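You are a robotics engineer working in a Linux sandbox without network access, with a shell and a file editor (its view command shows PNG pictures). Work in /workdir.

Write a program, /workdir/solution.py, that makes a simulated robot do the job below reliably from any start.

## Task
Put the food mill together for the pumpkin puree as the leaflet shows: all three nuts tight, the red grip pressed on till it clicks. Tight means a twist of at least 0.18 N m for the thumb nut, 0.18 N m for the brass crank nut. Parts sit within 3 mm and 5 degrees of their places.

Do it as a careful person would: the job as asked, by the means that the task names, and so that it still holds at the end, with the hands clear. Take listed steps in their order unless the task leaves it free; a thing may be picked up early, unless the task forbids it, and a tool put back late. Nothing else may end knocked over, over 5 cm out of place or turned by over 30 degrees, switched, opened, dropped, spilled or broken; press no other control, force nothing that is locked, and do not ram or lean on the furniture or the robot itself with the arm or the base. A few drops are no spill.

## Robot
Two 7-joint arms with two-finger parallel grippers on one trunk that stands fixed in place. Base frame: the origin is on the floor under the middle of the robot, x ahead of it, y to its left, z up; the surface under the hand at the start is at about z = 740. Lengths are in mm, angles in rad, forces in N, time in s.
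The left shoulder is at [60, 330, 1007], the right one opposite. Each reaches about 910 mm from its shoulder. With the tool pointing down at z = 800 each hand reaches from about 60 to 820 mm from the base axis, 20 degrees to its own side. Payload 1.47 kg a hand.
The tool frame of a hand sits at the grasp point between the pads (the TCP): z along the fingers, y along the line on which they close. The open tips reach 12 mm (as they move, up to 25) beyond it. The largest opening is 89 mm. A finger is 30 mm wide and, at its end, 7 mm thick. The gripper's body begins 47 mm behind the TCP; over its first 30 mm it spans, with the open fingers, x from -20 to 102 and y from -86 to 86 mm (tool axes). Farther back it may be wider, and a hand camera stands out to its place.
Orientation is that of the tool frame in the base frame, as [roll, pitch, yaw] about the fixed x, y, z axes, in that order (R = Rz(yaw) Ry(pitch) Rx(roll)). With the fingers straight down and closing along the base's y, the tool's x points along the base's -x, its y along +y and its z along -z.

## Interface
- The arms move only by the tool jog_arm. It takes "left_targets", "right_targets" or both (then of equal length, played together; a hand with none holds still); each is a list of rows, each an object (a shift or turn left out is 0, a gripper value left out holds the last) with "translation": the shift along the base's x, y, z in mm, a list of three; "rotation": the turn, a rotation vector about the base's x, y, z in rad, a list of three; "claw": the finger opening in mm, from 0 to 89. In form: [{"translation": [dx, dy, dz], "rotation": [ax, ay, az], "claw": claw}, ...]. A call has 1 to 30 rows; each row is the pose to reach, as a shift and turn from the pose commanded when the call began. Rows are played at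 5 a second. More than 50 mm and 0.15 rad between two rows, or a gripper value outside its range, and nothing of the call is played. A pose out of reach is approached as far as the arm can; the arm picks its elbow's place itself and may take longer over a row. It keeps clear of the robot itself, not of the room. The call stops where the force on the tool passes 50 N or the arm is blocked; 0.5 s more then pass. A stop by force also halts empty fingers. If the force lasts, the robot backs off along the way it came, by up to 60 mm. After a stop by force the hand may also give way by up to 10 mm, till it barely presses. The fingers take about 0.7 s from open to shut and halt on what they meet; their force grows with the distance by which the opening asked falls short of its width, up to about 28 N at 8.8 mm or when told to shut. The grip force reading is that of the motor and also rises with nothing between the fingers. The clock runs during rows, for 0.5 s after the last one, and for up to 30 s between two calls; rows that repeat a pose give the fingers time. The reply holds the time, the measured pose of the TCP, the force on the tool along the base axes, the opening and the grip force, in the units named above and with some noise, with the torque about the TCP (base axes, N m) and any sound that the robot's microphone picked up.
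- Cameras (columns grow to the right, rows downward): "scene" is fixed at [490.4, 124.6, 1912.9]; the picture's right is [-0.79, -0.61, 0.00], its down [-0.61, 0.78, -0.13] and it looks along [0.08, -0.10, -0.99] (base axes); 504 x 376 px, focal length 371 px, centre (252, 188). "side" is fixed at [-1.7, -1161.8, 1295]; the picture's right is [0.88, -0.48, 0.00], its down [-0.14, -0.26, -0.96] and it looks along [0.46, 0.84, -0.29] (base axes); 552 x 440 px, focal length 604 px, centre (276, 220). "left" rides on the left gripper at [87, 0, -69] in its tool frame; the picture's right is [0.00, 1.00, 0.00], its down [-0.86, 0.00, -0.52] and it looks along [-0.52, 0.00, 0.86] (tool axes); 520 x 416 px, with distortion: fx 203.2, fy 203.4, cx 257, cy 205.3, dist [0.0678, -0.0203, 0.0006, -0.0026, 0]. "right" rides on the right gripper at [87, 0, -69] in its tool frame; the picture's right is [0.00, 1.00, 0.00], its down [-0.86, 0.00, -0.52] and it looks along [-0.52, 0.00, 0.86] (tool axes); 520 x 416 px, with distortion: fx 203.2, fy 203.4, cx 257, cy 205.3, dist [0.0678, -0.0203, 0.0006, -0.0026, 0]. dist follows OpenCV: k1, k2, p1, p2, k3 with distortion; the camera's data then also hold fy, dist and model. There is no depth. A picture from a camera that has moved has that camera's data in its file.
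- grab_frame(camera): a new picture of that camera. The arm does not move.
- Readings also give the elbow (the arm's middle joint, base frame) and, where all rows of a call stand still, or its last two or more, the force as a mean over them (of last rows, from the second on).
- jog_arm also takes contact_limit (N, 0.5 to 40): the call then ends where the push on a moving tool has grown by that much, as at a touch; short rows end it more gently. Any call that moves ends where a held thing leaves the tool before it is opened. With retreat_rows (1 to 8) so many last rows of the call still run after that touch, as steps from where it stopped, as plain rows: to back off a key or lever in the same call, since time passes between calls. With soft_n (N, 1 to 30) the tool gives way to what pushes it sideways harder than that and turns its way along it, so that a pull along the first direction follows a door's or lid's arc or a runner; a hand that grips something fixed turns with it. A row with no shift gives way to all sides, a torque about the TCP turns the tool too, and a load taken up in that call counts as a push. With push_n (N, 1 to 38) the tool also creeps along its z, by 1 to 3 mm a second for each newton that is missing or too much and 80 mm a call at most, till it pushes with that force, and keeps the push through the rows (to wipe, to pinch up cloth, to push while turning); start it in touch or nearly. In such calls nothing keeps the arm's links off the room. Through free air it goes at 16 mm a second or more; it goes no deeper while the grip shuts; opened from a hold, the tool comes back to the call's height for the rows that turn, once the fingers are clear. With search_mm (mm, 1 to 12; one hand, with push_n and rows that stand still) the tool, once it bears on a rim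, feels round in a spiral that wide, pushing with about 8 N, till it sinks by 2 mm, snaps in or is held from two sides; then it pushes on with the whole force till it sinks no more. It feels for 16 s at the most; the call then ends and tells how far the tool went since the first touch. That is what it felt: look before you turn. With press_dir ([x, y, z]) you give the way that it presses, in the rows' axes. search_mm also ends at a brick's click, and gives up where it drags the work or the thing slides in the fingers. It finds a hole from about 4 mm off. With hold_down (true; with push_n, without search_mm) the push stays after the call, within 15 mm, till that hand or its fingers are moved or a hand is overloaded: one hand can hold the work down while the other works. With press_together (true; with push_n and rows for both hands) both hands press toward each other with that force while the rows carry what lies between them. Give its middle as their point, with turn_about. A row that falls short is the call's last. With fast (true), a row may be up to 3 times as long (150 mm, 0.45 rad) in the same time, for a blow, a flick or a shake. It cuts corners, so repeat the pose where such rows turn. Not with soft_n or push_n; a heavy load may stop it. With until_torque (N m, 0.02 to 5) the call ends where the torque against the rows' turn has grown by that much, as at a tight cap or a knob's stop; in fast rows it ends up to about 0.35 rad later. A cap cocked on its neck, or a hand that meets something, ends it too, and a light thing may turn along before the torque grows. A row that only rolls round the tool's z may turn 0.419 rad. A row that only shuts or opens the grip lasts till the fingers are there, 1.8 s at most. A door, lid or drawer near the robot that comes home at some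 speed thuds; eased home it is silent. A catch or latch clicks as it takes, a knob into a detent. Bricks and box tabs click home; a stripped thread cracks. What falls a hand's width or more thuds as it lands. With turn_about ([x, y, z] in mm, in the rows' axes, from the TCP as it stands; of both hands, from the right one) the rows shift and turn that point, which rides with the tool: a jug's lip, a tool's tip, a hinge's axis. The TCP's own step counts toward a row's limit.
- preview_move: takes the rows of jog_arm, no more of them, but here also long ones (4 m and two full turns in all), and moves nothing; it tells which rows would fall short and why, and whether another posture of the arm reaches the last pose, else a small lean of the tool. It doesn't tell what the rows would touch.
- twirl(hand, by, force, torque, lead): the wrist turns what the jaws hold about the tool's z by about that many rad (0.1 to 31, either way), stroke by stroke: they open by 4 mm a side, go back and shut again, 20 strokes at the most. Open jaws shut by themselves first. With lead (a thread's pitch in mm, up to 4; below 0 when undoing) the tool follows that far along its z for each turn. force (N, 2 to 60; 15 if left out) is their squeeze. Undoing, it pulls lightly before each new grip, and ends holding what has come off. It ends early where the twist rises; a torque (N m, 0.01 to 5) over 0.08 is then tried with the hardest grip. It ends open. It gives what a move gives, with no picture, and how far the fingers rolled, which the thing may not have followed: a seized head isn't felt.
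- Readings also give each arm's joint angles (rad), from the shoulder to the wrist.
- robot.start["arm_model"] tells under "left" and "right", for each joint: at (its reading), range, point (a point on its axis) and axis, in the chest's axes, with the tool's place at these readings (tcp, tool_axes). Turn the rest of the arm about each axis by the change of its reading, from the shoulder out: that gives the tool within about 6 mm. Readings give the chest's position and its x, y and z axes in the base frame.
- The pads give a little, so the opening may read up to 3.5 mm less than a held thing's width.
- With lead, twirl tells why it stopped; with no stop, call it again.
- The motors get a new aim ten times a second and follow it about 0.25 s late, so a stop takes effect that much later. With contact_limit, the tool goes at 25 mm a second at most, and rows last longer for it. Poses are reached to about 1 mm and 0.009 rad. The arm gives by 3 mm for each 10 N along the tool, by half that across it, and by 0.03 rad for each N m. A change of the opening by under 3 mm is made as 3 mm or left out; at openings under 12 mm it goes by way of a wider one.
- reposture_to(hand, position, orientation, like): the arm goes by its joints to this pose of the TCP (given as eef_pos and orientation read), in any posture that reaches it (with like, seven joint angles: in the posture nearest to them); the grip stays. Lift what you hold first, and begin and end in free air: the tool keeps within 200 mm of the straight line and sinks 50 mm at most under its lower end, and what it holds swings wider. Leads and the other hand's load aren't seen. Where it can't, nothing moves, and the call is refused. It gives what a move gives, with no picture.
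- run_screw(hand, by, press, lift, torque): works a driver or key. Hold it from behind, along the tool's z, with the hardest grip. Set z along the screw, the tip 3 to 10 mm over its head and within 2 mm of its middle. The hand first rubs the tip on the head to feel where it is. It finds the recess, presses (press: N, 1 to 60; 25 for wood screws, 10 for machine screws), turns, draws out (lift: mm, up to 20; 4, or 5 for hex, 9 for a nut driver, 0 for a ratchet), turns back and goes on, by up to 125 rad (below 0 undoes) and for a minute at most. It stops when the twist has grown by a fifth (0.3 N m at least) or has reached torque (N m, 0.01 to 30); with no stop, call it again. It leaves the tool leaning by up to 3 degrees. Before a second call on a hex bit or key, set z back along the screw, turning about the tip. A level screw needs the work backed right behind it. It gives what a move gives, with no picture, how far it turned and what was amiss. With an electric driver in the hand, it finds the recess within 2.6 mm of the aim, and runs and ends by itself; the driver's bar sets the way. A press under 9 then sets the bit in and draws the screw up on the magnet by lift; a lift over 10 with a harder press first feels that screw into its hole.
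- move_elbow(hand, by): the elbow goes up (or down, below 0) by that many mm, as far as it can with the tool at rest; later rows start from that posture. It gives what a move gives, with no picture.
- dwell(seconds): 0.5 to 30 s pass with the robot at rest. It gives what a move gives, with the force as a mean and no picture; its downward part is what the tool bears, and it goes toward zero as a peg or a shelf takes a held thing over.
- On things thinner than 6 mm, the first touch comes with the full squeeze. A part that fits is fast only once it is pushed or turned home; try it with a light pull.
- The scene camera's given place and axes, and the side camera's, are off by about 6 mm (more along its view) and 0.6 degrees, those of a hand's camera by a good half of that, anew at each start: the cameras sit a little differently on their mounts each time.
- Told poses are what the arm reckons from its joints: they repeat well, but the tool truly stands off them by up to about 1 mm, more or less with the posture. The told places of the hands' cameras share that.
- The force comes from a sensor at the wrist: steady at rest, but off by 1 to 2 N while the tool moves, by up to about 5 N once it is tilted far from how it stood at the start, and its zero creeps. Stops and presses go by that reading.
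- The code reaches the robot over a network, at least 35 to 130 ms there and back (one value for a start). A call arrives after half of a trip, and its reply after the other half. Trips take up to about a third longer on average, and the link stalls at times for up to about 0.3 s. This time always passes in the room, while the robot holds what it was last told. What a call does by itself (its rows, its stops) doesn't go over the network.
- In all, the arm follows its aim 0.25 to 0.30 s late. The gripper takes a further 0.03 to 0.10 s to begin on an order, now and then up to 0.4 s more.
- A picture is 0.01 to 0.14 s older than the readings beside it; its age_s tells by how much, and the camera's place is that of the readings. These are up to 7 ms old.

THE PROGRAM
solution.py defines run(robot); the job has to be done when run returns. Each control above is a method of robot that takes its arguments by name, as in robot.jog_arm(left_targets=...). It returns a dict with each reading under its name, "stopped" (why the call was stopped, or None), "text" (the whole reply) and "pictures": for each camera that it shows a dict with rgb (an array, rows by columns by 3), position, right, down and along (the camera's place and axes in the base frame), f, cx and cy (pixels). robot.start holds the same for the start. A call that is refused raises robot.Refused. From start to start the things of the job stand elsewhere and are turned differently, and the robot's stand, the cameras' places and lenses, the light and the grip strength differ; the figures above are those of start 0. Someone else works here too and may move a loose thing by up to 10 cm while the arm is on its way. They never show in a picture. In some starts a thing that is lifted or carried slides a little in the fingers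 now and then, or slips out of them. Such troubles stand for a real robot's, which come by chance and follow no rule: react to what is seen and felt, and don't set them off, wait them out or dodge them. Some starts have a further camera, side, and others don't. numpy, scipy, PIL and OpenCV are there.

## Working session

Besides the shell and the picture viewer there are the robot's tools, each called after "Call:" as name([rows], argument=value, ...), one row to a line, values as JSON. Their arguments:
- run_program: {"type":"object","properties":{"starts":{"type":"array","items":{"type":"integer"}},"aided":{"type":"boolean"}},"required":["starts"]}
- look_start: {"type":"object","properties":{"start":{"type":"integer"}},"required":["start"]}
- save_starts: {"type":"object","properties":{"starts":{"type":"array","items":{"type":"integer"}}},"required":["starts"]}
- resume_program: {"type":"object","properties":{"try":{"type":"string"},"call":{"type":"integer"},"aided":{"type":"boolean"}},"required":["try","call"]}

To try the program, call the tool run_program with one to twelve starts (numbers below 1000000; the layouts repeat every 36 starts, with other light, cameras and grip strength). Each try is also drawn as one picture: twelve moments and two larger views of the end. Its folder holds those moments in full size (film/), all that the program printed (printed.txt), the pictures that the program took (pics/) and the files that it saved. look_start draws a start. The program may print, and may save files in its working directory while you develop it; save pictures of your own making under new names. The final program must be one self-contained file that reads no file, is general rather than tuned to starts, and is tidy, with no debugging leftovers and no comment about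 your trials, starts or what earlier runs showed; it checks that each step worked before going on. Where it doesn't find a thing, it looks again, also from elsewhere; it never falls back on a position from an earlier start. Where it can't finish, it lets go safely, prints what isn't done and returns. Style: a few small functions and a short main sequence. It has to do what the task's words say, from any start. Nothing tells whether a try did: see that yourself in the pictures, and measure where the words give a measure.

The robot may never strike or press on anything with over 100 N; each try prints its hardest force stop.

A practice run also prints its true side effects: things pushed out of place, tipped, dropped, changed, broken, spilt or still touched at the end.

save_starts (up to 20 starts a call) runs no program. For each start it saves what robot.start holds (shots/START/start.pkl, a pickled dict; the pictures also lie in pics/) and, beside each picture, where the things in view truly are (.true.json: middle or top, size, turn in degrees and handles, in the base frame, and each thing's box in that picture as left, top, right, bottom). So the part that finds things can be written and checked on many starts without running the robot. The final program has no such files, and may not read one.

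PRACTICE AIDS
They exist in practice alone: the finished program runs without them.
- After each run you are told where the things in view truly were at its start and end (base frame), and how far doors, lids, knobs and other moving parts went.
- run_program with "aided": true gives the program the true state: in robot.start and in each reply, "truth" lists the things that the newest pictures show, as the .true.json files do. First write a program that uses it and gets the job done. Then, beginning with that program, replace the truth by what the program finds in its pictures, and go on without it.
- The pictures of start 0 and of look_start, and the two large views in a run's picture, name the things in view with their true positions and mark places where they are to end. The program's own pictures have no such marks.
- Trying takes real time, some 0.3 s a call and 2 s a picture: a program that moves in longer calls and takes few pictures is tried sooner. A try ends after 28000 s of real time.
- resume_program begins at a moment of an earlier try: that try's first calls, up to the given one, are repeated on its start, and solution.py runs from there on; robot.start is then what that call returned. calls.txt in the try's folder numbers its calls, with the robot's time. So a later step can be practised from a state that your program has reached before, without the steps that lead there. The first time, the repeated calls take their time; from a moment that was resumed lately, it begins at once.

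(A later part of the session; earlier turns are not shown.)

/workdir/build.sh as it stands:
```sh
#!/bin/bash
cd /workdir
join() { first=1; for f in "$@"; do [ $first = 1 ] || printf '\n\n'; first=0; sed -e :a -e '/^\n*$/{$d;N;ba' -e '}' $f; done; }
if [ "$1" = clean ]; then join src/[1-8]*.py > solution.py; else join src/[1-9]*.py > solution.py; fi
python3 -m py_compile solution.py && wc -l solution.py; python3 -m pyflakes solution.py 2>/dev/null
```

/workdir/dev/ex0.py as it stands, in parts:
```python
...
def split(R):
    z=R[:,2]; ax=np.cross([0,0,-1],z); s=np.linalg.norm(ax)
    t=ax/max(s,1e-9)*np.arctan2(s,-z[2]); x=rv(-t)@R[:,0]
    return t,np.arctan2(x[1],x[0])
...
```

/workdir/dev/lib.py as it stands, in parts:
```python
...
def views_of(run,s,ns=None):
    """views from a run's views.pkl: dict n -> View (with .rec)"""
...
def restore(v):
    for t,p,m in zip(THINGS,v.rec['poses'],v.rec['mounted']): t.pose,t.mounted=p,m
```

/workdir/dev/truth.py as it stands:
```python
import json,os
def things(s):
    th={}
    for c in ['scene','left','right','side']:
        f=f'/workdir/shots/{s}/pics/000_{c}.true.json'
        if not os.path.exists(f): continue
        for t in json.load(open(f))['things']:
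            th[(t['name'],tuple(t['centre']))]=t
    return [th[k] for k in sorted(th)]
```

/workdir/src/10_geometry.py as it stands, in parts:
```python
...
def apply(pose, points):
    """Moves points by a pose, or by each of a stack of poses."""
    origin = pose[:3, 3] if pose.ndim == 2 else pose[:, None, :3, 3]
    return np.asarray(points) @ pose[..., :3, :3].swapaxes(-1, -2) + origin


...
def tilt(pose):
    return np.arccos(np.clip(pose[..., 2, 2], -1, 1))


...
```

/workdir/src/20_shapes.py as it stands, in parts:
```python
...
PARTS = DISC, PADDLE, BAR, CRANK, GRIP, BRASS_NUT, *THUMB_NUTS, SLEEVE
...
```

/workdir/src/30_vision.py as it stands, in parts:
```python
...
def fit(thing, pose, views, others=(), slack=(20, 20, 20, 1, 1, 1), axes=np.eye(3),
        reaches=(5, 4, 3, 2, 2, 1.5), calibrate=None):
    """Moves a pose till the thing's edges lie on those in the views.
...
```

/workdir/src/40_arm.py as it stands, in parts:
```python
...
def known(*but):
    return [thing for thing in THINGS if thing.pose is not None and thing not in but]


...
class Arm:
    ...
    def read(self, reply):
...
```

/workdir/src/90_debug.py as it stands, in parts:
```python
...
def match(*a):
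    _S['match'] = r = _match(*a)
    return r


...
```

```bash
cd /workdir; export OMP_NUM_THREADS=1; cat > dev/e5.py <<'E'
exec(open('/workdir/dev/lib.py').read())
NM={'sieve disc':'sieve disc','paddle':'mill paddle','cross bar':'cross bar','crank':'mill crank','red grip':'crank grip','brass nut':'brass crank nut','first thumb nut':'thumb nut','second thumb nut':'thumb nut','sleeve':'bearing sleeve'}
CEN={'sieve disc': (0, 0, 10.5), 'paddle': (0, 16, 54), 'cross bar': (0, 0, 3), 'crank': (33, 0, 12.5), 'red grip': (0, 0, 21), 'sleeve': (0, 0, 23.5)}
for d in sorted(sum([glob.glob('/workdir/runs/%s_start*'%r) for r in sys.argv[1:]],[])):
    run,s=d.split('/')[-1].split('_start'); looks=[]; cur=None; jobs=[]
    for l in open(d+'/log.txt'):
        w=l.split()
        if len(w)<4 or not w[0].isdigit(): continue
        if w[3]=='look':
            if cur: jobs.append((cur,int(w[0]),close)); cur=None
            looks.append(int(w[0]))
        if w[3:5]==['=','settle']: close=looks[-2:]
        if w[3:5]==['>','pick']: cur=' '.join(w[5:])
    for name,n,close in jobs:
        V=views_of(run,s,[n]+close); v=V[n]
        if v.rec['side']==V[close[0]].rec['side']: continue
        restore(v); part=[t for t in PARTS if t.name==name][0]; others=known(part); lean=0.1 if tilt(part.pose)>0.02 else 1e-4
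        o=''
        for views,z in ([v]+[V[c] for c in close],2),([v],0.3):
            p=fit(part,part.pose,views,others,(3,3,z,lean,lean,0.1)); c=apply(p,CEN.get(name,(0,0,7.5)))
            e=min((c-x['centre'] for x in v.rec['truth'][NM[name]]),key=norm)
            o+=' | m%.2f %s'%(match(part,p,[v],others)[0],np.round(e,1))
        print(run,s,n,name,o)
E
python3 dev/e5.py 025 027
```

```text
Traceback (most recent call last):
  File "/workdir/dev/e5.py", line 10, in <module>
    if cur: jobs.append((cur,int(w[0]),close)); cur=None
                                       ^^^^^
NameError: name 'close' is not defined
```

```bash
cd /workdir; export OMP_NUM_THREADS=1; sed -i "s/w\[3:5\]==\['=','settle'\]/w[3]=='=' and w[4] in ('settle','stand_upright')/" dev/e5.py; python3 dev/e5.py 025 027
```

```text
025 43 48 sieve disc  | m0.56 [-1.   1.3  0.9] | m0.58 [-0.7  1.1  0.7]
025 43 71 sieve disc  | m0.52 [-0.5  1.2  0.3] | m0.56 [-0.1  1.2  0.6]
025 45 121 sleeve  | m0.67 [ 0.5 -0.3  1.2] | m0.75 [0.8 0.4 0.5]
025 45 289 second thumb nut  | m0.55 [ 0.   1.2 -1.2] | m0.70 [1.  1.1 0.5]
025 46 95 sleeve  | m0.21 [-0.1 -0.6 -1.1] | m0.72 [-1.   1.5  0.5]
025 46 460 brass nut  | m0.66 [ 0.8  1.4 -2.7] | m0.65 [ 1.6 -1.7  0.7]
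025 52 47 sieve disc  | m0.46 [-0.5  0.9  0.1] | m0.60 [0.2 1.5 0.6]
025 52 424 crank  | m0.63 [-1.3  0.7 -1. ] | m0.65 [-1.   1.3  0.4]
027 40 799 red grip  | m0.38 [-0.9  0.6  2.3] | m0.47 [-1.5  1.2 -0.2]
027 56 47 sieve disc  | m0.17 [ 0.8 -1.1 -0.5] | m0.58 [-0.2  0.9  0.5]
027 56 68 sieve disc  | m0.16 [ 0.8 -1.5  0.1] | m0.59 [-0.3  0.7  0.5]
027 56 89 sieve disc  | m0.18 [ 0.8 -1.1 -0.6] | m0.60 [-0.   1.   0.4]
027 56 110 sieve disc  | m0.14 [ 0.9 -1.5 -0.5] | m0.59 [-0.1  0.9  0.4]
027 56 131 sieve disc  | m0.15 [ 0.7 -1.4 -0.2] | m0.61 [-0.3  0.9  0.5]
027 57 48 sieve disc  | m0.18 [-1.4  1.3 -0.7] | m0.61 [0.9 1.4 0.4]
027 57 69 sieve disc  | m0.15 [-1.6  1.3 -0.6] | m0.62 [1.  1.4 0.4]
027 57 90 sieve disc  | m0.14 [-1.7  1.3 -0.3] | m0.61 [1.  1.4 0.5]
027 57 111 sieve disc  | m0.14 [-1.7  1.4 -0.5] | m0.60 [1.  1.6 0.6]
027 57 132 sieve disc  | m0.21 [-1.2  1.3 -0.4] | m0.62 [0.8 1.4 0.6]
027 65 70 sieve disc  | m0.40 [ 0.6 -0.7 -0.3] | m0.59 [0.4 0.3 0.4]
```

```bash
cd /workdir; ./build.sh
```

```text
1884 solution.py
```

Call:
run_program(starts=[56,61,57,50,66,68,54,51], aided=true)

```text
start 56: the program ran to its end; ended at 1352 s after 945 calls; force stops 0; side effects: none; picture: runs/029_start56/film.png
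truly, at the start (base frame, mm): food mill bowl middle [677.0, -84.0, 806.0], turned -90.0 degrees; sieve disc middle [501.0, 13.0, 750.0], turned -69.0 degrees; mill paddle middle [545.0, -371.0, 802.0], turned 171.0 degrees; bearing sleeve middle [800.0, -450.0, 763.0], turned 63.0 degrees; cross bar middle [597.0, 274.0, 758.0], turned 2.0 degrees; mill crank middle [636.0, 369.0, 752.0], turned -5.0 degrees; thumb nut middle [643.0, -268.0, 755.0], turned -105.0 degrees; thumb nut middle [714.0, -344.0, 755.0], turned -51.0 degrees; brass crank nut middle [655.0, -337.0, 755.0], turned 83.0 degrees; crank grip middle [742.0, 105.0, 753.0], turned 117.0 degrees; mill parts board middle [612.0, -332.0, 750.0], turned -89.0 degrees; clear panel cover middle [655.0, -495.0, 768.0], turned 0.0 degrees
truly, at the end (base frame, mm): food mill bowl middle [657.0, -86.0, 806.0], turned -101.0 degrees; sieve disc middle [641.0, -107.0, 784.0], turned -93.0 degrees; mill paddle middle [656.0, -111.0, 830.0], turned -101.0 degrees; bearing sleeve middle [641.0, -109.0, 830.0], turned 83.0 degrees; cross bar middle [640.0, -110.0, 857.0], turned -101.0 degrees; mill crank middle [635.0, -142.0, 875.0], turned -100.0 degrees; thumb nut middle [661.0, -5.0, 867.0], turned -139.0 degrees; thumb nut middle [620.0, -213.0, 867.0], turned -86.0 degrees; brass crank nut middle [641.0, -110.0, 881.0], turned 53.0 degrees; crank grip middle [629.0, -175.0, 893.0], turned 172.0 degrees; ribbed rest middle [598.0, 249.0, 747.0], turned -88.0 degrees; mill parts board middle [613.0, -332.0, 750.0], turned -89.0 degrees
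Trying again: the sieve disc slipped out of the fingers.

start 61: the program ran to its end; ended at 1190 s after 782 calls; force stops 0; side effects: none; picture: runs/029_start61/film.png
truly, at the start (base frame, mm): food mill bowl middle [677.0, -34.0, 806.0], turned -90.0 degrees; sieve disc middle [506.0, 83.0, 750.0], turned -86.0 degrees; mill paddle middle [586.0, -298.0, 802.0], turned -91.0 degrees; bearing sleeve middle [505.0, -335.0, 771.0], turned -155.0 degrees; cross bar middle [780.0, 351.0, 758.0], turned 18.0 degrees; mill crank middle [740.0, 279.0, 767.0], turned 173.0 degrees; thumb nut middle [500.0, -143.0, 747.0], turned 59.0 degrees; thumb nut middle [663.0, -224.0, 749.0], turned -14.0 degrees; brass crank nut middle [506.0, -255.0, 755.0], turned -165.0 degrees; crank grip middle [646.0, 180.0, 753.0], turned -152.0 degrees
truly, at the end (base frame, mm): food mill bowl middle [676.0, -35.0, 806.0], turned -95.0 degrees; sieve disc middle [661.0, -58.0, 784.0], turned -106.0 degrees; mill paddle middle [676.0, -60.0, 830.0], turned -99.0 degrees; bearing sleeve middle [661.0, -58.0, 830.0], turned -45.0 degrees; cross bar middle [662.0, -59.0, 857.0], turned -94.0 degrees; mill crank middle [661.0, -91.0, 875.0], turned -91.0 degrees; thumb nut middle [653.0, -165.0, 867.0], turned 39.0 degrees; thumb nut middle [670.0, 46.0, 867.0], turned -83.0 degrees; brass crank nut middle [662.0, -59.0, 881.0], turned 130.0 degrees; crank grip middle [661.0, -125.0, 893.0], turned 159.0 degrees; mill parts board middle [626.0, -298.0, 750.0], turned -91.0 degrees
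Trying again: the fingers do not get round the second thumb nut.

start 57: the program ran to its end; ended at 1130 s after 699 calls; force stops 0; side effects: none; picture: runs/029_start57/film.png
truly, at the start (base frame, mm): food mill bowl middle [628.0, -94.0, 806.0], turned -90.0 degrees; sieve disc middle [571.0, 108.0, 750.0], turned -90.0 degrees; mill paddle middle [377.0, -272.0, 794.0], turned -176.0 degrees; bearing sleeve middle [601.0, -385.0, 771.0], turned -14.0 degrees; cross bar middle [671.0, 271.0, 758.0], turned -7.0 degrees; mill crank middle [603.0, 365.0, 752.0], turned -166.0 degrees; thumb nut middle [474.0, -113.0, 747.0], turned 77.0 degrees; thumb nut middle [623.0, -338.0, 755.0], turned -4.0 degrees; brass crank nut middle [671.0, -292.0, 755.0], turned 29.0 degrees; crank grip middle [456.0, 242.0, 753.0], turned -37.0 degrees
truly, at the end (base frame, mm): food mill bowl middle [633.0, -97.0, 806.0], turned -99.0 degrees; sieve disc middle [617.0, -119.0, 784.0], turned -144.0 degrees; mill paddle middle [632.0, -122.0, 830.0], turned -99.0 degrees; bearing sleeve middle [617.0, -120.0, 830.0], turned 53.0 degrees; cross bar middle [616.0, -121.0, 857.0], turned -99.0 degrees; mill crank middle [613.0, -153.0, 875.0], turned -99.0 degrees; thumb nut middle [634.0, -16.0, 867.0], turned 0.0 degrees; thumb nut middle [601.0, -225.0, 867.0], turned -51.0 degrees; brass crank nut middle [617.0, -122.0, 881.0], turned 176.0 degrees; crank grip middle [608.0, -187.0, 892.0], turned 102.0 degrees; mill parts board middle [584.0, -332.0, 750.0], turned -89.0 degrees; clear panel cover middle [605.0, -495.0, 768.0], turned 0.0 degrees

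start 50: the program ran to its end; ended at 1560 s after 1007 calls; force stops 0; side effects: none; picture: runs/029_start50/film.png
truly, at the start (base frame, mm): food mill bowl middle [727.0, 116.0, 806.0], turned -90.0 degrees; sieve disc middle [642.0, 321.0, 750.0], turned -92.0 degrees; mill paddle middle [557.0, -166.0, 794.0], turned 73.0 degrees; bearing sleeve middle [903.0, -148.0, 763.0], turned 72.0 degrees; cross bar middle [715.0, 475.0, 758.0], turned 0.0 degrees; mill crank middle [667.0, 540.0, 752.0], turned 13.0 degrees; thumb nut middle [760.0, -162.0, 755.0], turned 89.0 degrees; thumb nut middle [547.0, 86.0, 747.0], turned 130.0 degrees; brass crank nut middle [631.0, -63.0, 755.0], turned -113.0 degrees; crank grip middle [748.0, 344.0, 753.0], turned 74.0 degrees
truly, at the end (base frame, mm): food mill bowl middle [714.0, 101.0, 806.0], turned -98.0 degrees; sieve disc middle [700.0, 78.0, 784.0], turned -115.0 degrees; mill paddle middle [714.0, 76.0, 830.0], turned -99.0 degrees; bearing sleeve middle [699.0, 78.0, 830.0], turned 76.0 degrees; cross bar middle [700.0, 78.0, 857.0], turned -98.0 degrees; mill crank middle [694.0, 46.0, 874.0], turned -102.0 degrees; thumb nut middle [714.0, 182.0, 867.0], turned 98.0 degrees; thumb nut middle [684.0, -27.0, 867.0], turned 116.0 degrees; brass crank nut middle [752.0, 60.0, 792.0], turned -14.0 degrees; crank grip middle [750.0, 344.0, 753.0], turned 20.0 degrees; mill parts board middle [718.0, -129.0, 750.0], turned -92.0 degrees; clear panel cover middle [705.0, -295.0, 768.0], turned 0.0 degrees
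Trying again: the brass nut is not in its place.
Trying again: the brass nut was not found.
Trying again: the brass nut was not found.
Trying again: the brass nut was not found.
CRASH  in assemble
    carry(arms, part, avoid)
    ~~~~~^^^^^^^^^^^^^^^^^^^
  File "solution.py", line 1763, in g
    r = f(*a, **kw)
  File "solution.py", line 1454, in carry
    views = locate(arms, part)
  File "solution.py", line 1769, in g
    raise RuntimeError('dev guard')
RuntimeError: dev guard

start 66: the program ran to its end; ended at 1166 s after 749 calls; force stops 0; side effects: none; picture: runs/029_start66/film.png
truly, at the start (base frame, mm): food mill bowl middle [677.0, -35.0, 806.0], turned -90.0 degrees; sieve disc middle [502.0, 60.0, 750.0], turned -106.0 degrees; mill paddle middle [534.0, -275.0, 802.0], turned 114.0 degrees; bearing sleeve middle [874.0, -324.0, 763.0], turned 71.0 degrees; cross bar middle [634.0, 337.0, 758.0], turned 8.0 degrees; mill crank middle [755.0, 250.0, 752.0], turned 40.0 degrees; thumb nut middle [490.0, -62.0, 747.0], turned -78.0 degrees; thumb nut middle [716.0, -222.0, 752.0], turned 4.0 degrees; brass crank nut middle [737.0, -286.0, 755.0], turned 16.0 degrees; crank grip middle [666.0, 438.0, 753.0], turned -121.0 degrees; ribbed rest middle [637.0, 312.0, 747.0], turned -82.0 degrees; mill parts board middle [628.0, -286.0, 750.0], turned -96.0 degrees
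truly, at the end (base frame, mm): food mill bowl middle [675.0, -36.0, 806.0], turned -95.0 degrees; sieve disc middle [661.0, -58.0, 784.0], turned -125.0 degrees; mill paddle middle [676.0, -60.0, 830.0], turned -94.0 degrees; bearing sleeve middle [661.0, -59.0, 830.0], turned 82.0 degrees; cross bar middle [661.0, -61.0, 857.0], turned -95.0 degrees; mill crank middle [660.0, -93.0, 875.0], turned -92.0 degrees; thumb nut middle [652.0, -166.0, 867.0], turned -154.0 degrees; thumb nut middle [670.0, 45.0, 867.0], turned -129.0 degrees; brass crank nut middle [662.0, -61.0, 881.0], turned 8.0 degrees; crank grip middle [659.0, -127.0, 892.0], turned 167.0 degrees

start 68: the program ran to its end; ended at 1039 s after 626 calls; force stops 0; side effects: ml rest is still touched; picture: runs/029_start68/film.png
truly, at the start (base frame, mm): food mill bowl middle [627.0, -35.0, 806.0], turned -90.0 degrees; sieve disc middle [456.0, 98.0, 750.0], turned -90.0 degrees; mill paddle middle [389.0, -296.0, 794.0], turned 175.0 degrees; bearing sleeve middle [414.0, -50.0, 763.0], turned 68.0 degrees; cross bar middle [664.0, 364.0, 758.0], turned -38.0 degrees; mill crank middle [673.0, 251.0, 757.0], turned 2.0 degrees; thumb nut middle [434.0, -372.0, 752.0], turned -170.0 degrees; thumb nut middle [825.0, -325.0, 747.0], turned -90.0 degrees; brass crank nut middle [669.0, -269.0, 749.0], turned -31.0 degrees; crank grip middle [652.0, 151.0, 753.0], turned 82.0 degrees
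truly, at the end (base frame, mm): food mill bowl middle [623.0, -32.0, 806.0], turned -91.0 degrees; sieve disc middle [609.0, -56.0, 784.0], turned -92.0 degrees; mill paddle middle [624.0, -56.0, 830.0], turned -90.0 degrees; bearing sleeve middle [609.0, -56.0, 830.0], turned 20.0 degrees; cross bar middle [610.0, -57.0, 857.0], turned -91.0 degrees; mill crank middle [677.0, 246.0, 756.0], turned -3.0 degrees; thumb nut middle [612.0, 48.0, 867.0], turned -70.0 degrees; thumb nut middle [609.0, -163.0, 867.0], turned -97.0 degrees; brass crank nut middle [669.0, -269.0, 749.0], turned -31.0 degrees; crank grip middle [652.0, 151.0, 753.0], turned 82.0 degrees; ribbed rest middle [653.0, 343.0, 747.0], turned -127.0 degrees; leaflet middle [865.0, -10.0, 873.0], turned -94.0 degrees; mill parts board middle [535.0, -282.0, 750.0], turned -81.0 degrees; clear panel cover middle [605.0, -445.0, 768.0], turned 0.0 degrees
Trying again: the fingers do not get round the crank.
Trying again: the fingers do not get round the crank.
Trying again: the fingers do not get round the crank.
Trying again: the fingers do not get round the crank.
CRASH ^^^^^^^^^^^^^^^^^^^
  File "solution.py", line 1763, in g
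    r = f(*a, **kw)
  File "solution.py", line 1469, in carry
    pick(arm, part, grasp, views, avoid)
    ~~~~^^^^^^^^^^^^^^^^^^^^^^^^^^^^^^^^
  File "solution.py", line 1769, in g
    raise RuntimeError('dev guard')
RuntimeError: dev guard

start 54: the program ran to its end; ended at 1012 s after 666 calls; force stops 0; side effects: none; picture: runs/029_start54/film.png
truly, at the start (base frame, mm): food mill bowl middle [627.0, 65.0, 806.0], turned -90.0 degrees; sieve disc middle [500.0, 267.0, 750.0], turned -80.0 degrees; mill paddle middle [629.0, -197.0, 802.0], turned -37.0 degrees; bearing sleeve middle [374.0, 52.0, 763.0], turned 77.0 degrees; cross bar middle [584.0, 459.0, 758.0], turned 3.0 degrees; mill crank middle [578.0, 396.0, 766.0], turned -177.0 degrees; thumb nut middle [727.0, -191.0, 755.0], turned 71.0 degrees; thumb nut middle [428.0, -6.0, 747.0], turned -38.0 degrees; brass crank nut middle [507.0, -183.0, 755.0], turned 179.0 degrees; crank grip middle [613.0, 290.0, 753.0], turned -82.0 degrees; clear panel cover middle [605.0, -345.0, 768.0], turned 0.0 degrees; mill parts board middle [631.0, -195.0, 750.0], turned -96.0 degrees
truly, at the end (base frame, mm): food mill bowl middle [617.0, 65.0, 806.0], turned -96.0 degrees; sieve disc middle [602.0, 42.0, 784.0], turned -100.0 degrees; mill paddle middle [618.0, 40.0, 830.0], turned -96.0 degrees; bearing sleeve middle [603.0, 42.0, 830.0], turned 75.0 degrees; cross bar middle [603.0, 41.0, 857.0], turned -96.0 degrees; mill crank middle [600.0, 9.0, 875.0], turned -95.0 degrees; thumb nut middle [593.0, -65.0, 867.0], turned 50.0 degrees; thumb nut middle [613.0, 146.0, 867.0], turned -31.0 degrees; brass crank nut middle [603.0, 41.0, 881.0], turned -25.0 degrees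; crank grip middle [597.0, -25.0, 893.0], turned 152.0 degrees; clear panel cover middle [605.0, -345.0, 768.0], turned 0.0 degrees; ribbed rest middle [585.0, 435.0, 747.0], turned -87.0 degrees

start 51: the program ran to its end; ended at 1101 s after 694 calls; force stops 0; side effects: none; picture: runs/029_start51/film.png
truly, at the start (base frame, mm): food mill bowl middle [627.0, 16.0, 806.0], turned -90.0 degrees; sieve disc middle [549.0, 210.0, 750.0], turned -92.0 degrees; mill paddle middle [510.0, -196.0, 795.0], turned -51.0 degrees; bearing sleeve middle [615.0, -189.0, 771.0], turned -109.0 degrees; cross bar middle [635.0, 373.0, 758.0], turned 0.0 degrees; mill crank middle [681.0, 429.0, 752.0], turned 8.0 degrees; thumb nut middle [869.0, -261.0, 747.0], turned -51.0 degrees; thumb nut middle [754.0, -303.0, 747.0], turned -14.0 degrees; brass crank nut middle [476.0, -110.0, 747.0], turned -46.0 degrees; crank grip middle [432.0, -34.0, 753.0], turned 117.0 degrees
truly, at the end (base frame, mm): food mill bowl middle [625.0, 15.0, 806.0], turned -93.0 degrees; sieve disc middle [611.0, -8.0, 784.0], turned -109.0 degrees; mill paddle middle [625.0, -10.0, 830.0], turned -94.0 degrees; bearing sleeve middle [611.0, -9.0, 830.0], turned -31.0 degrees; cross bar middle [611.0, -10.0, 857.0], turned -93.0 degrees; mill crank middle [610.0, -42.0, 875.0], turned -92.0 degrees; thumb nut middle [618.0, 96.0, 867.0], turned -85.0 degrees; thumb nut middle [606.0, -116.0, 867.0], turned 46.0 degrees; brass crank nut middle [611.0, -9.0, 880.0], turned -177.0 degrees; crank grip middle [609.0, -75.0, 894.0], turned -162.0 degrees; clear panel cover middle [605.0, -395.0, 768.0], turned 0.0 degrees
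Trying again: the fingers missed the sieve disc.
Trying again: the red grip is not seen on its seat.
```

```bash
cd /workdir; ls runs | tail -12; wc -l src/*
```

```text
027_start57
027_start60
027_start61
027_start65
029_start50
029_start51
029_start54
029_start56
029_start57
029_start61
029_start66
029_start68
   86 src/10_geometry.py
  204 src/20_shapes.py
  192 src/30_vision.py
  158 src/35_search.py
  291 src/40_arm.py
  183 src/50_plan.py
  201 src/60_look.py
  299 src/70_steps.py
   54 src/80_run.py
  204 src/90_debug.py
 1872 total
```

```bash
cd /workdir; cat src/70_steps.py
```

```text
# ---------------------------------------------------------------- putting parts in place

def pick(arm, part, grasp, views, avoid):
    """Takes the part up. Where the fingers land on something, that place is added to avoid and they open less from then on."""
    hold, others = HOLDS[part], known(part)
    arm.travel(part.pose @ grasp @ APPROACH, hold.opening - 8 * bool(avoid))
    view, lean = arm.look(), 0.1 if tilt(part.pose) > 0.02 else 1e-4
    own = [earlier for earlier in views if earlier.arm is arm]      # the two arms differ a little on where things are
    pose = fit(part, part.pose, [view, *own], others, (3, 3, 2 if own else 0.3, lean, lean, 0.1))
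    if match(part, pose, [view], others)[0] < 0.2:
        raise Failed(f'the {part.name} is not where it was')
    part.pose = pose = on_table(part, pose)
    touched = arm.feel(pose @ grasp)
    if norm((arm.pose - pose @ grasp)[:3, 3]) > hold.spare + 2 * (not touched):
        avoid.append(apply(pose @ grasp, hold.tips[0]))
        raise Failed(f'the fingers do not get round the {part.name}')
    if touched:
        arm.play([shift(z=1) @ arm.pose])
    if not arm.shut_on(hold.width):
        raise Failed(f'the fingers missed the {part.name}')
    arm.load, arm.held, arm.origin = part, inv(arm.pose) @ pose, pose


def set_down(arm, goal):
    """Puts the held part on the table."""
    arm.travel(shift(z=25) @ goal @ inv(arm.held))
    refit_load(arm, arm.look())
    arm.feel(shift(z=-20) @ goal @ inv(arm.held))
    arm.let_go()


def line_up(arm, spin):
    """Looks at the held part and the mill; gives the tool pose at which the part is on its seat."""
    view, seat = arm.look(), SEATS[arm.load]
    refit_load(arm, view)
    if not refit_mill([view]):
        raise Failed('the bowl is not where it was')
    if seat.host is not BOWL:
        refit_part(seat.host, [view])
    return seat.pose @ spin @ inv(arm.held)


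def gauge(arm, target):
    """Sets the held nut off centre on the tip of its thread, to learn how high it sits in the fingers."""
    tip = shift(*4.4 * target[:3, 1] + SEATS[arm.load].entry * UP) @ target
    arm.follow(arm.way_to(shift(z=6) @ tip))
    if arm.feel(shift(z=-10) @ tip):
        arm.held = inv(arm.pose) @ shift(z=tip[2, 3] - arm.pose[2, 3]) @ arm.load.pose
    arm.play(arm.way_to(shift(z=10) @ arm.pose))


def jiggles(part):
    """Spots in the frame of the part's seat, each with small motions that help it over a rim from there.

    Wiping finds a stud or pin. The loose shaft would only go along with that, so parts are rocked onto it;
    so would the crank, unless the grip is wiped along it.
    """
    if part is GRIP:
        spots = sorted(product((0, 4.5, -4.5), (0, 2.5, -2.5, 5, -5)), key=lambda spot: hypot(spot[0], 2 * spot[1]))
        return [(shift(*spot), [shift(3 * sin(a)) for a in spread(0, 2 * pi, 0.6)]) for spot in spots]
    swing, roll = 0.04 * (part is CRANK), SEATS[part].rock
    wipes = [(shift(y=y), [shift(r * cos(a), r * sin(a)) @ turn(z=swing * r) for a in (way, way + pi / 2)
                           for r in reach * np.array([1, 2, 1, 0, -1, -2, -1, 0]) / 2])
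             for y, way, reach in zip((0, 1.6, -1.6, 0, 3.2, -3.2), radians((0, 0, 0, 45, 0, 0)), (2.5, 2.5, 2.5, 4, 4, 4))]
    rocks = [(shift(x, -1.2 * side), [*(turn(x=side * roll * share) for share in (0, 0.5, 1, 1, 0.5)), shift(-x, 1.2 * side)])
             for x in (0, 2, -2, 3.5, -3.5) for side in (1, -1)]
    return rocks[:6] + wipes[:2] + rocks[6:] if roll else wipes


def pass_rim(arm, target):
    """Sets the held part anew on the rim that it bears on and jiggles it, spot by spot; tells whether it sank."""
    mouth, rim = inv(target) @ SEATS[arm.load].pose, arm.pose[2, 3]
    for spot, jiggle in jiggles(arm.load):
        start = shift(z=rim - target[2, 3]) @ target @ mouth @ spot @ inv(mouth)
        arm.play(shift(*arm.yielded + 2 * UP) @ np.array([arm.pose, *arm.way_to(start)]))
        arm.feel(shift(z=-5) @ start)
        if arm.pose[2, 3] > rim - 1.2:
            arm.play(arm.pose @ mouth @ jiggle @ inv(mouth), push_n=4, press_dir=[0, 0, -1])
        if arm.pose[2, 3] < rim - 1.2:
            return True
    return False


def lower(arm, target):
    """Feels down, past the rims that it meets, till the tool bears at the target's height; tells whether it does."""
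    while True:
        arm.feel(shift(*(arm.pose[:3, 3] + arm.yielded - target[:3, 3])[:2], -8) @ target)
        above = arm.pose[2, 3] - target[2, 3]
        if above < 1.8 or not pass_rim(arm, target):
            return -6.5 < above < 1.8


def insert(arm, goal):
    """Lowers the held part onto its seat and lets go."""
    part = arm.load
    seat = SEATS[part]
    spin, hover = inv(seat.pose) @ goal, shift(z=seat.entry + 6)
    arm.travel(shift(z=max(seat.entry + 25, 125 - seat.height)) @ goal @ inv(arm.held))
    for _ in range(3):
        target = line_up(arm, spin)
        if HOLDS[part] is NUT_HOLD:
            gauge(arm, target)
        else:
            arm.feel(hover @ target)
        target = line_up(arm, spin)
        arm.follow(arm.way_to(hover @ target))
        if lower(arm, target) and (part is not GRIP or norm((line_up(arm, spin) - arm.pose)[:2, 3]) < 8):
            arm.let_go()
            return
        arm.play(arm.way_to(shift(z=target[2, 3] + seat.entry + 20 - arm.pose[2, 3]) @ arm.pose, 10))
    raise Failed(f'the {part.name} does not go onto its seat')


def sits(part, views):
    """Whether the views show the part on its seat; if so, it is taken to be there."""
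    before, seat = part.pose, SEATS[part]
    part.pose, part.mounted = seat.pose, True
    part.mounted = refit_mill(views) and (part is not GRIP or refit_part(CRANK, views)) and refit_part(part, views)
    if not part.mounted:
        part.pose = before
    elif part in (BAR, GRIP):
        part.pose = seat.pose
    return part.mounted


def carry(arms, part, avoid):
    """Takes the part to its seat, or to a stopover where it can't get there as it lies."""
    seat = SEATS[part]
    if part in (CRANK, GRIP):
        refit_part(seat.host, locate_mill(arms))
    views = locate(arms, part)
    sweep = Sweep(views, (part.place[:2] - 90, part.place[:2] + 90), known())
    goals = np.array([seat.pose @ turn(z=spin) for spin in seat.spins])
    plan = plan_carry(arms, part, part.pose, goals, seat.entry + 25, sweep, avoid)
    cost, put = plan[0], insert
    if cost > 4:
        middle = Sweep(close_views(nearest(arms, part.place), np.array([470, 0, 0])), ((300, -330), (690, 330)), known())
        for stops in stopovers(part, middle):
            first = plan_carry(arms, part, part.pose, stops, 40, sweep, avoid)
            second = plan_carry(arms, part, stops[0], goals, seat.entry + 25, middle)
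            if hypot(first[0], second[0]) < cost:
                plan, cost, put = first, hypot(first[0], second[0]), set_down
    if cost == np.inf:
        raise Failed(f'the {part.name} lies where no hand can take it')
    _, arm, grasp, goal = plan
    pick(arm, part, grasp, views, avoid)
    put(arm, goal)
    arm.rise(45)
    if put is insert and not sits(part, [arm.look()]):
        raise Failed(f'the {part.name} is not seen on its seat')


# ---------------------------------------------------------------- fastening

BEARING, TIGHT, AMPLE = 0.09, 0.18, 0.3     # N m: a nut has come to bear, is tight, and is turned no further


def pivot(pose):
    """The point between the fingertips through which the axis of a gripped nut runs."""
    return apply(pose, (0, 0, fingertip(NUT_HOLD.width) - 9))


def tight(torques):
    """Whether the latest torques on a nut show that it is tight."""
    return torques[-1] >= AMPLE or sum(torque >= TIGHT for torque in torques[-10:]) >= 5


def strokes(arm, arc, push, turned, most):
    """Turns the nut between the fingers on till it is tight, or has turned the most; tells whether it got tight.

    While the nut runs free the hand pushes on it and gives way sideways, lest it drag the mill.
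    """
    stride, last = 3 if tilt(arc[0] @ DOWN) < 0.01 else 1, len(arc) - 1
    at, torques = len(arc) // 2, [0]
    while turned < most and not tight(torques):
        centring = min(last / 18, 1) * (pivot(arm.pose) - pivot(arc[0]))        # short strokes tell little of the middle
        back, before = shift(*centring[:2]) @ arc, arm.wrench[5]
        arm.follow([*back[at:0:-stride], back[0]])
        drift, at, sunk = (before - arm.wrench[5]) / at, 0, 0       # the sensor's zero drifts along the arc
        if not arm.shut_on(NUT_HOLD.width):
            raise Failed('the nut is not between the fingers')
        while at < last and turned < most and not tight(torques):
            free, high = max(torques[-4:]) < BEARING, pivot(arm.pose)[2] > pivot(arc[0])[2] - 2.5
            count = min(6 if free and turned < 35 else 3, last - at)
            ease = GIVE * (arm.strain[:3] * (free, free, 1) - push * free * high * UP)
            step = shift(*pivot(arm.pose) + ease - pivot(arc[0])) @ arc[at:at + count + 1]
            if arm.play([*step[:-1:stride], step[-1]]):
                raise Failed('the hand was stopped while it turned a nut')
            at, turned, sunk = at + count, turned + count * NOTCH, sunk - ease[2]
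            torques.append(arm.strain[5] - drift * at + np.cross(arm.pose[:3, 3] - pivot(arm.pose), arm.strain[:3])[2] / 1000)
        arm.let_go(12, (*arm.yielded[:2], sunk))
    return tight(torques)


def screw(arm, nut, arc, push, turned=0, most=55):
    """Brings the fingers round the nut and turns it along the arc; tells whether it is down and tight."""
    middle = len(arc) // 2
    arm.travel(shift(z=35) @ arc[middle], NUT_HOLD.opening)
    inspect(arm, nut)
    arc = shift(*(nut.pose[:3, 3] - pivot(arc[0]))[:2]) @ arc
    if arm.feel(arc[middle]):
        raise Failed(f'the fingers do not get round the {nut.name}')
    firm = strokes(arm, arc, push, turned, most)
    arm.rise(35)
    arm.follow(arm.way_to(shift(z=35) @ arc[middle]))
    inspect(arm, nut)
    return firm and nut.pose[2, 3] < SEATS[nut].pose[2, 3] - 2


def fasten_bar(arms, nut):
    """Tightens a thumb nut with the arm that has more room round it."""
    ground = Ground(known(nut))
    (worth, arc), arm = max(((turning_arc(arm, nut, ground), arm) for arm in arms), key=lambda plan: plan[0][0])
    if not worth:
        raise Failed(f'no hand can turn the {nut.name}')
    if not screw(arm, nut, arc, 3):
        raise Failed(f'the {nut.name} did not get tight')


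def swung(angles):
    """The motions that swing the crank round the shaft by these angles."""
    return about(CRANK.pose[:3, 3], np.array([turn(z=angle) for angle in angles]))


def fasten_crank(arms, nut):
    """Tightens the brass nut while the other hand holds the crank by its pin.

    The nut drags the shaft to one end of its play in the crank; a swing to and fro centres it before it is clamped.
    """
    set_crank(arms, 0.15)
    plan = plan_steadying(arms)
    if not plan:
        raise Failed('no hand can hold the crank')
    helper, grasp, arc = plan
    helper.travel(CRANK.pose @ grasp @ APPROACH, 30)
    inspect(helper, CRANK)
    if helper.feel(CRANK.pose @ grasp) or not helper.shut_on(PIN_HOLD.width):
        raise Failed('the fingers missed the crank')
    helper.steadying = True
    for turned, most in (0, 34), (34, 42), (42, 58):
        if screw(helper.other, nut, arc, 14, turned, most):
            break
        pin = apply(CRANK.pose, (PIN, 0, 0))
        helper.play([shift(*place - pin) @ helper.pose for place in apply(swung((0.1, 0.19, 0.19, 0.1, 0)), [pin])[:, 0]])
    else:
        raise Failed(f'the {nut.name} did not get tight')
    helper.other.park()
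    helper.let_go()
    helper.follow(helper.way_to(helper.pose @ APPROACH, 15))


def set_crank(arms, tolerance):
    """Turns the crank, and the paddle with it, till they lie along the bar."""
    for _ in range(7):
        views = locate_mill(arms)
        if not refit_part(CRANK, views):
            raise Failed('the crank is not in its place')
        play = wrap(twist(PADDLE.pose) - twist(CRANK.pose)) if BRASS_NUT.done and refit_part(PADDLE, views) else 0
        off = wrap(twist(BOWL.pose) - twist(CRANK.pose) - play / 2 * (abs(play) < 0.17))
        if abs(off) < tolerance:
            return
        level = shift(*CRANK.pose[:3, 3]) @ turn(z=twist(CRANK.pose)) @ inv(CRANK.pose)
        swing = swung(spread(0, np.clip(off, -1.2, 1.2), 0.06)) @ level
        sweep = Sweep(views, (CRANK.place[:2] - 90, CRANK.place[:2] + 90), known())
        plan = plan_carry(arms, CRANK, CRANK.pose, swing[-1:] @ CRANK.pose, 40, sweep)
        if plan[0] == np.inf:
            raise Failed('no hand can turn the crank')
        _, arm, grasp, _ = plan
        arm.travel(CRANK.pose @ grasp @ APPROACH, HOLDS[CRANK].opening)
        if arm.feel(CRANK.pose @ grasp) or not arm.shut_on(HOLDS[CRANK].width):
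            raise Failed('the fingers missed the crank')
        arm.play(shift(*arm.yielded) @ swing @ arm.pose)
        arm.let_go()
        arm.rise(45)
    raise Failed('the crank does not stay along the bar')


def fasten_grip(arms, grip):
    """Presses the grip on with shut fingers, harder and harder till it clicks."""
    top = shift(*apply(grip.pose, (0, 0, 42)))
    hands = np.array([top @ hand_pose((0, 0, 0), yaw, lean) @ shift(z=-fingertip(0))
                      for yaw, lean in product(around(24), radians((0, 8, 16)))])
    costs = np.array([effort(arm, hands, Ground(known(grip)), 0, 20) for arm in arms])
    which, index = np.unravel_index(costs.argmin(), costs.shape)
    arm, hand = arms[which], inv(top) @ hands[index]
    arm.travel(shift(z=30) @ top @ hand, 0)
    inspect(arm, CRANK, grip)
    top = shift(*apply(grip.pose, (0, 0, 42)))
    arm.follow(arm.way_to(shift(z=8) @ top @ hand))
    if not arm.feel(shift(z=-8) @ top @ hand):
        raise Failed(f'the fingers missed the {grip.name}')
    for force in range(12, 37, 4):
        arm.play([arm.pose] * 8, push_n=force, press_dir=[0, 0, -1])
        clicked = re.search('heard:.*(snap|click)', arm.text)
        if clicked:
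            break
    arm.play(arm.way_to(shift(z=arm.yielded[2] + 25) @ arm.pose, 4))
    if not clicked:
        raise Failed(f'the {grip.name} did not click')
```

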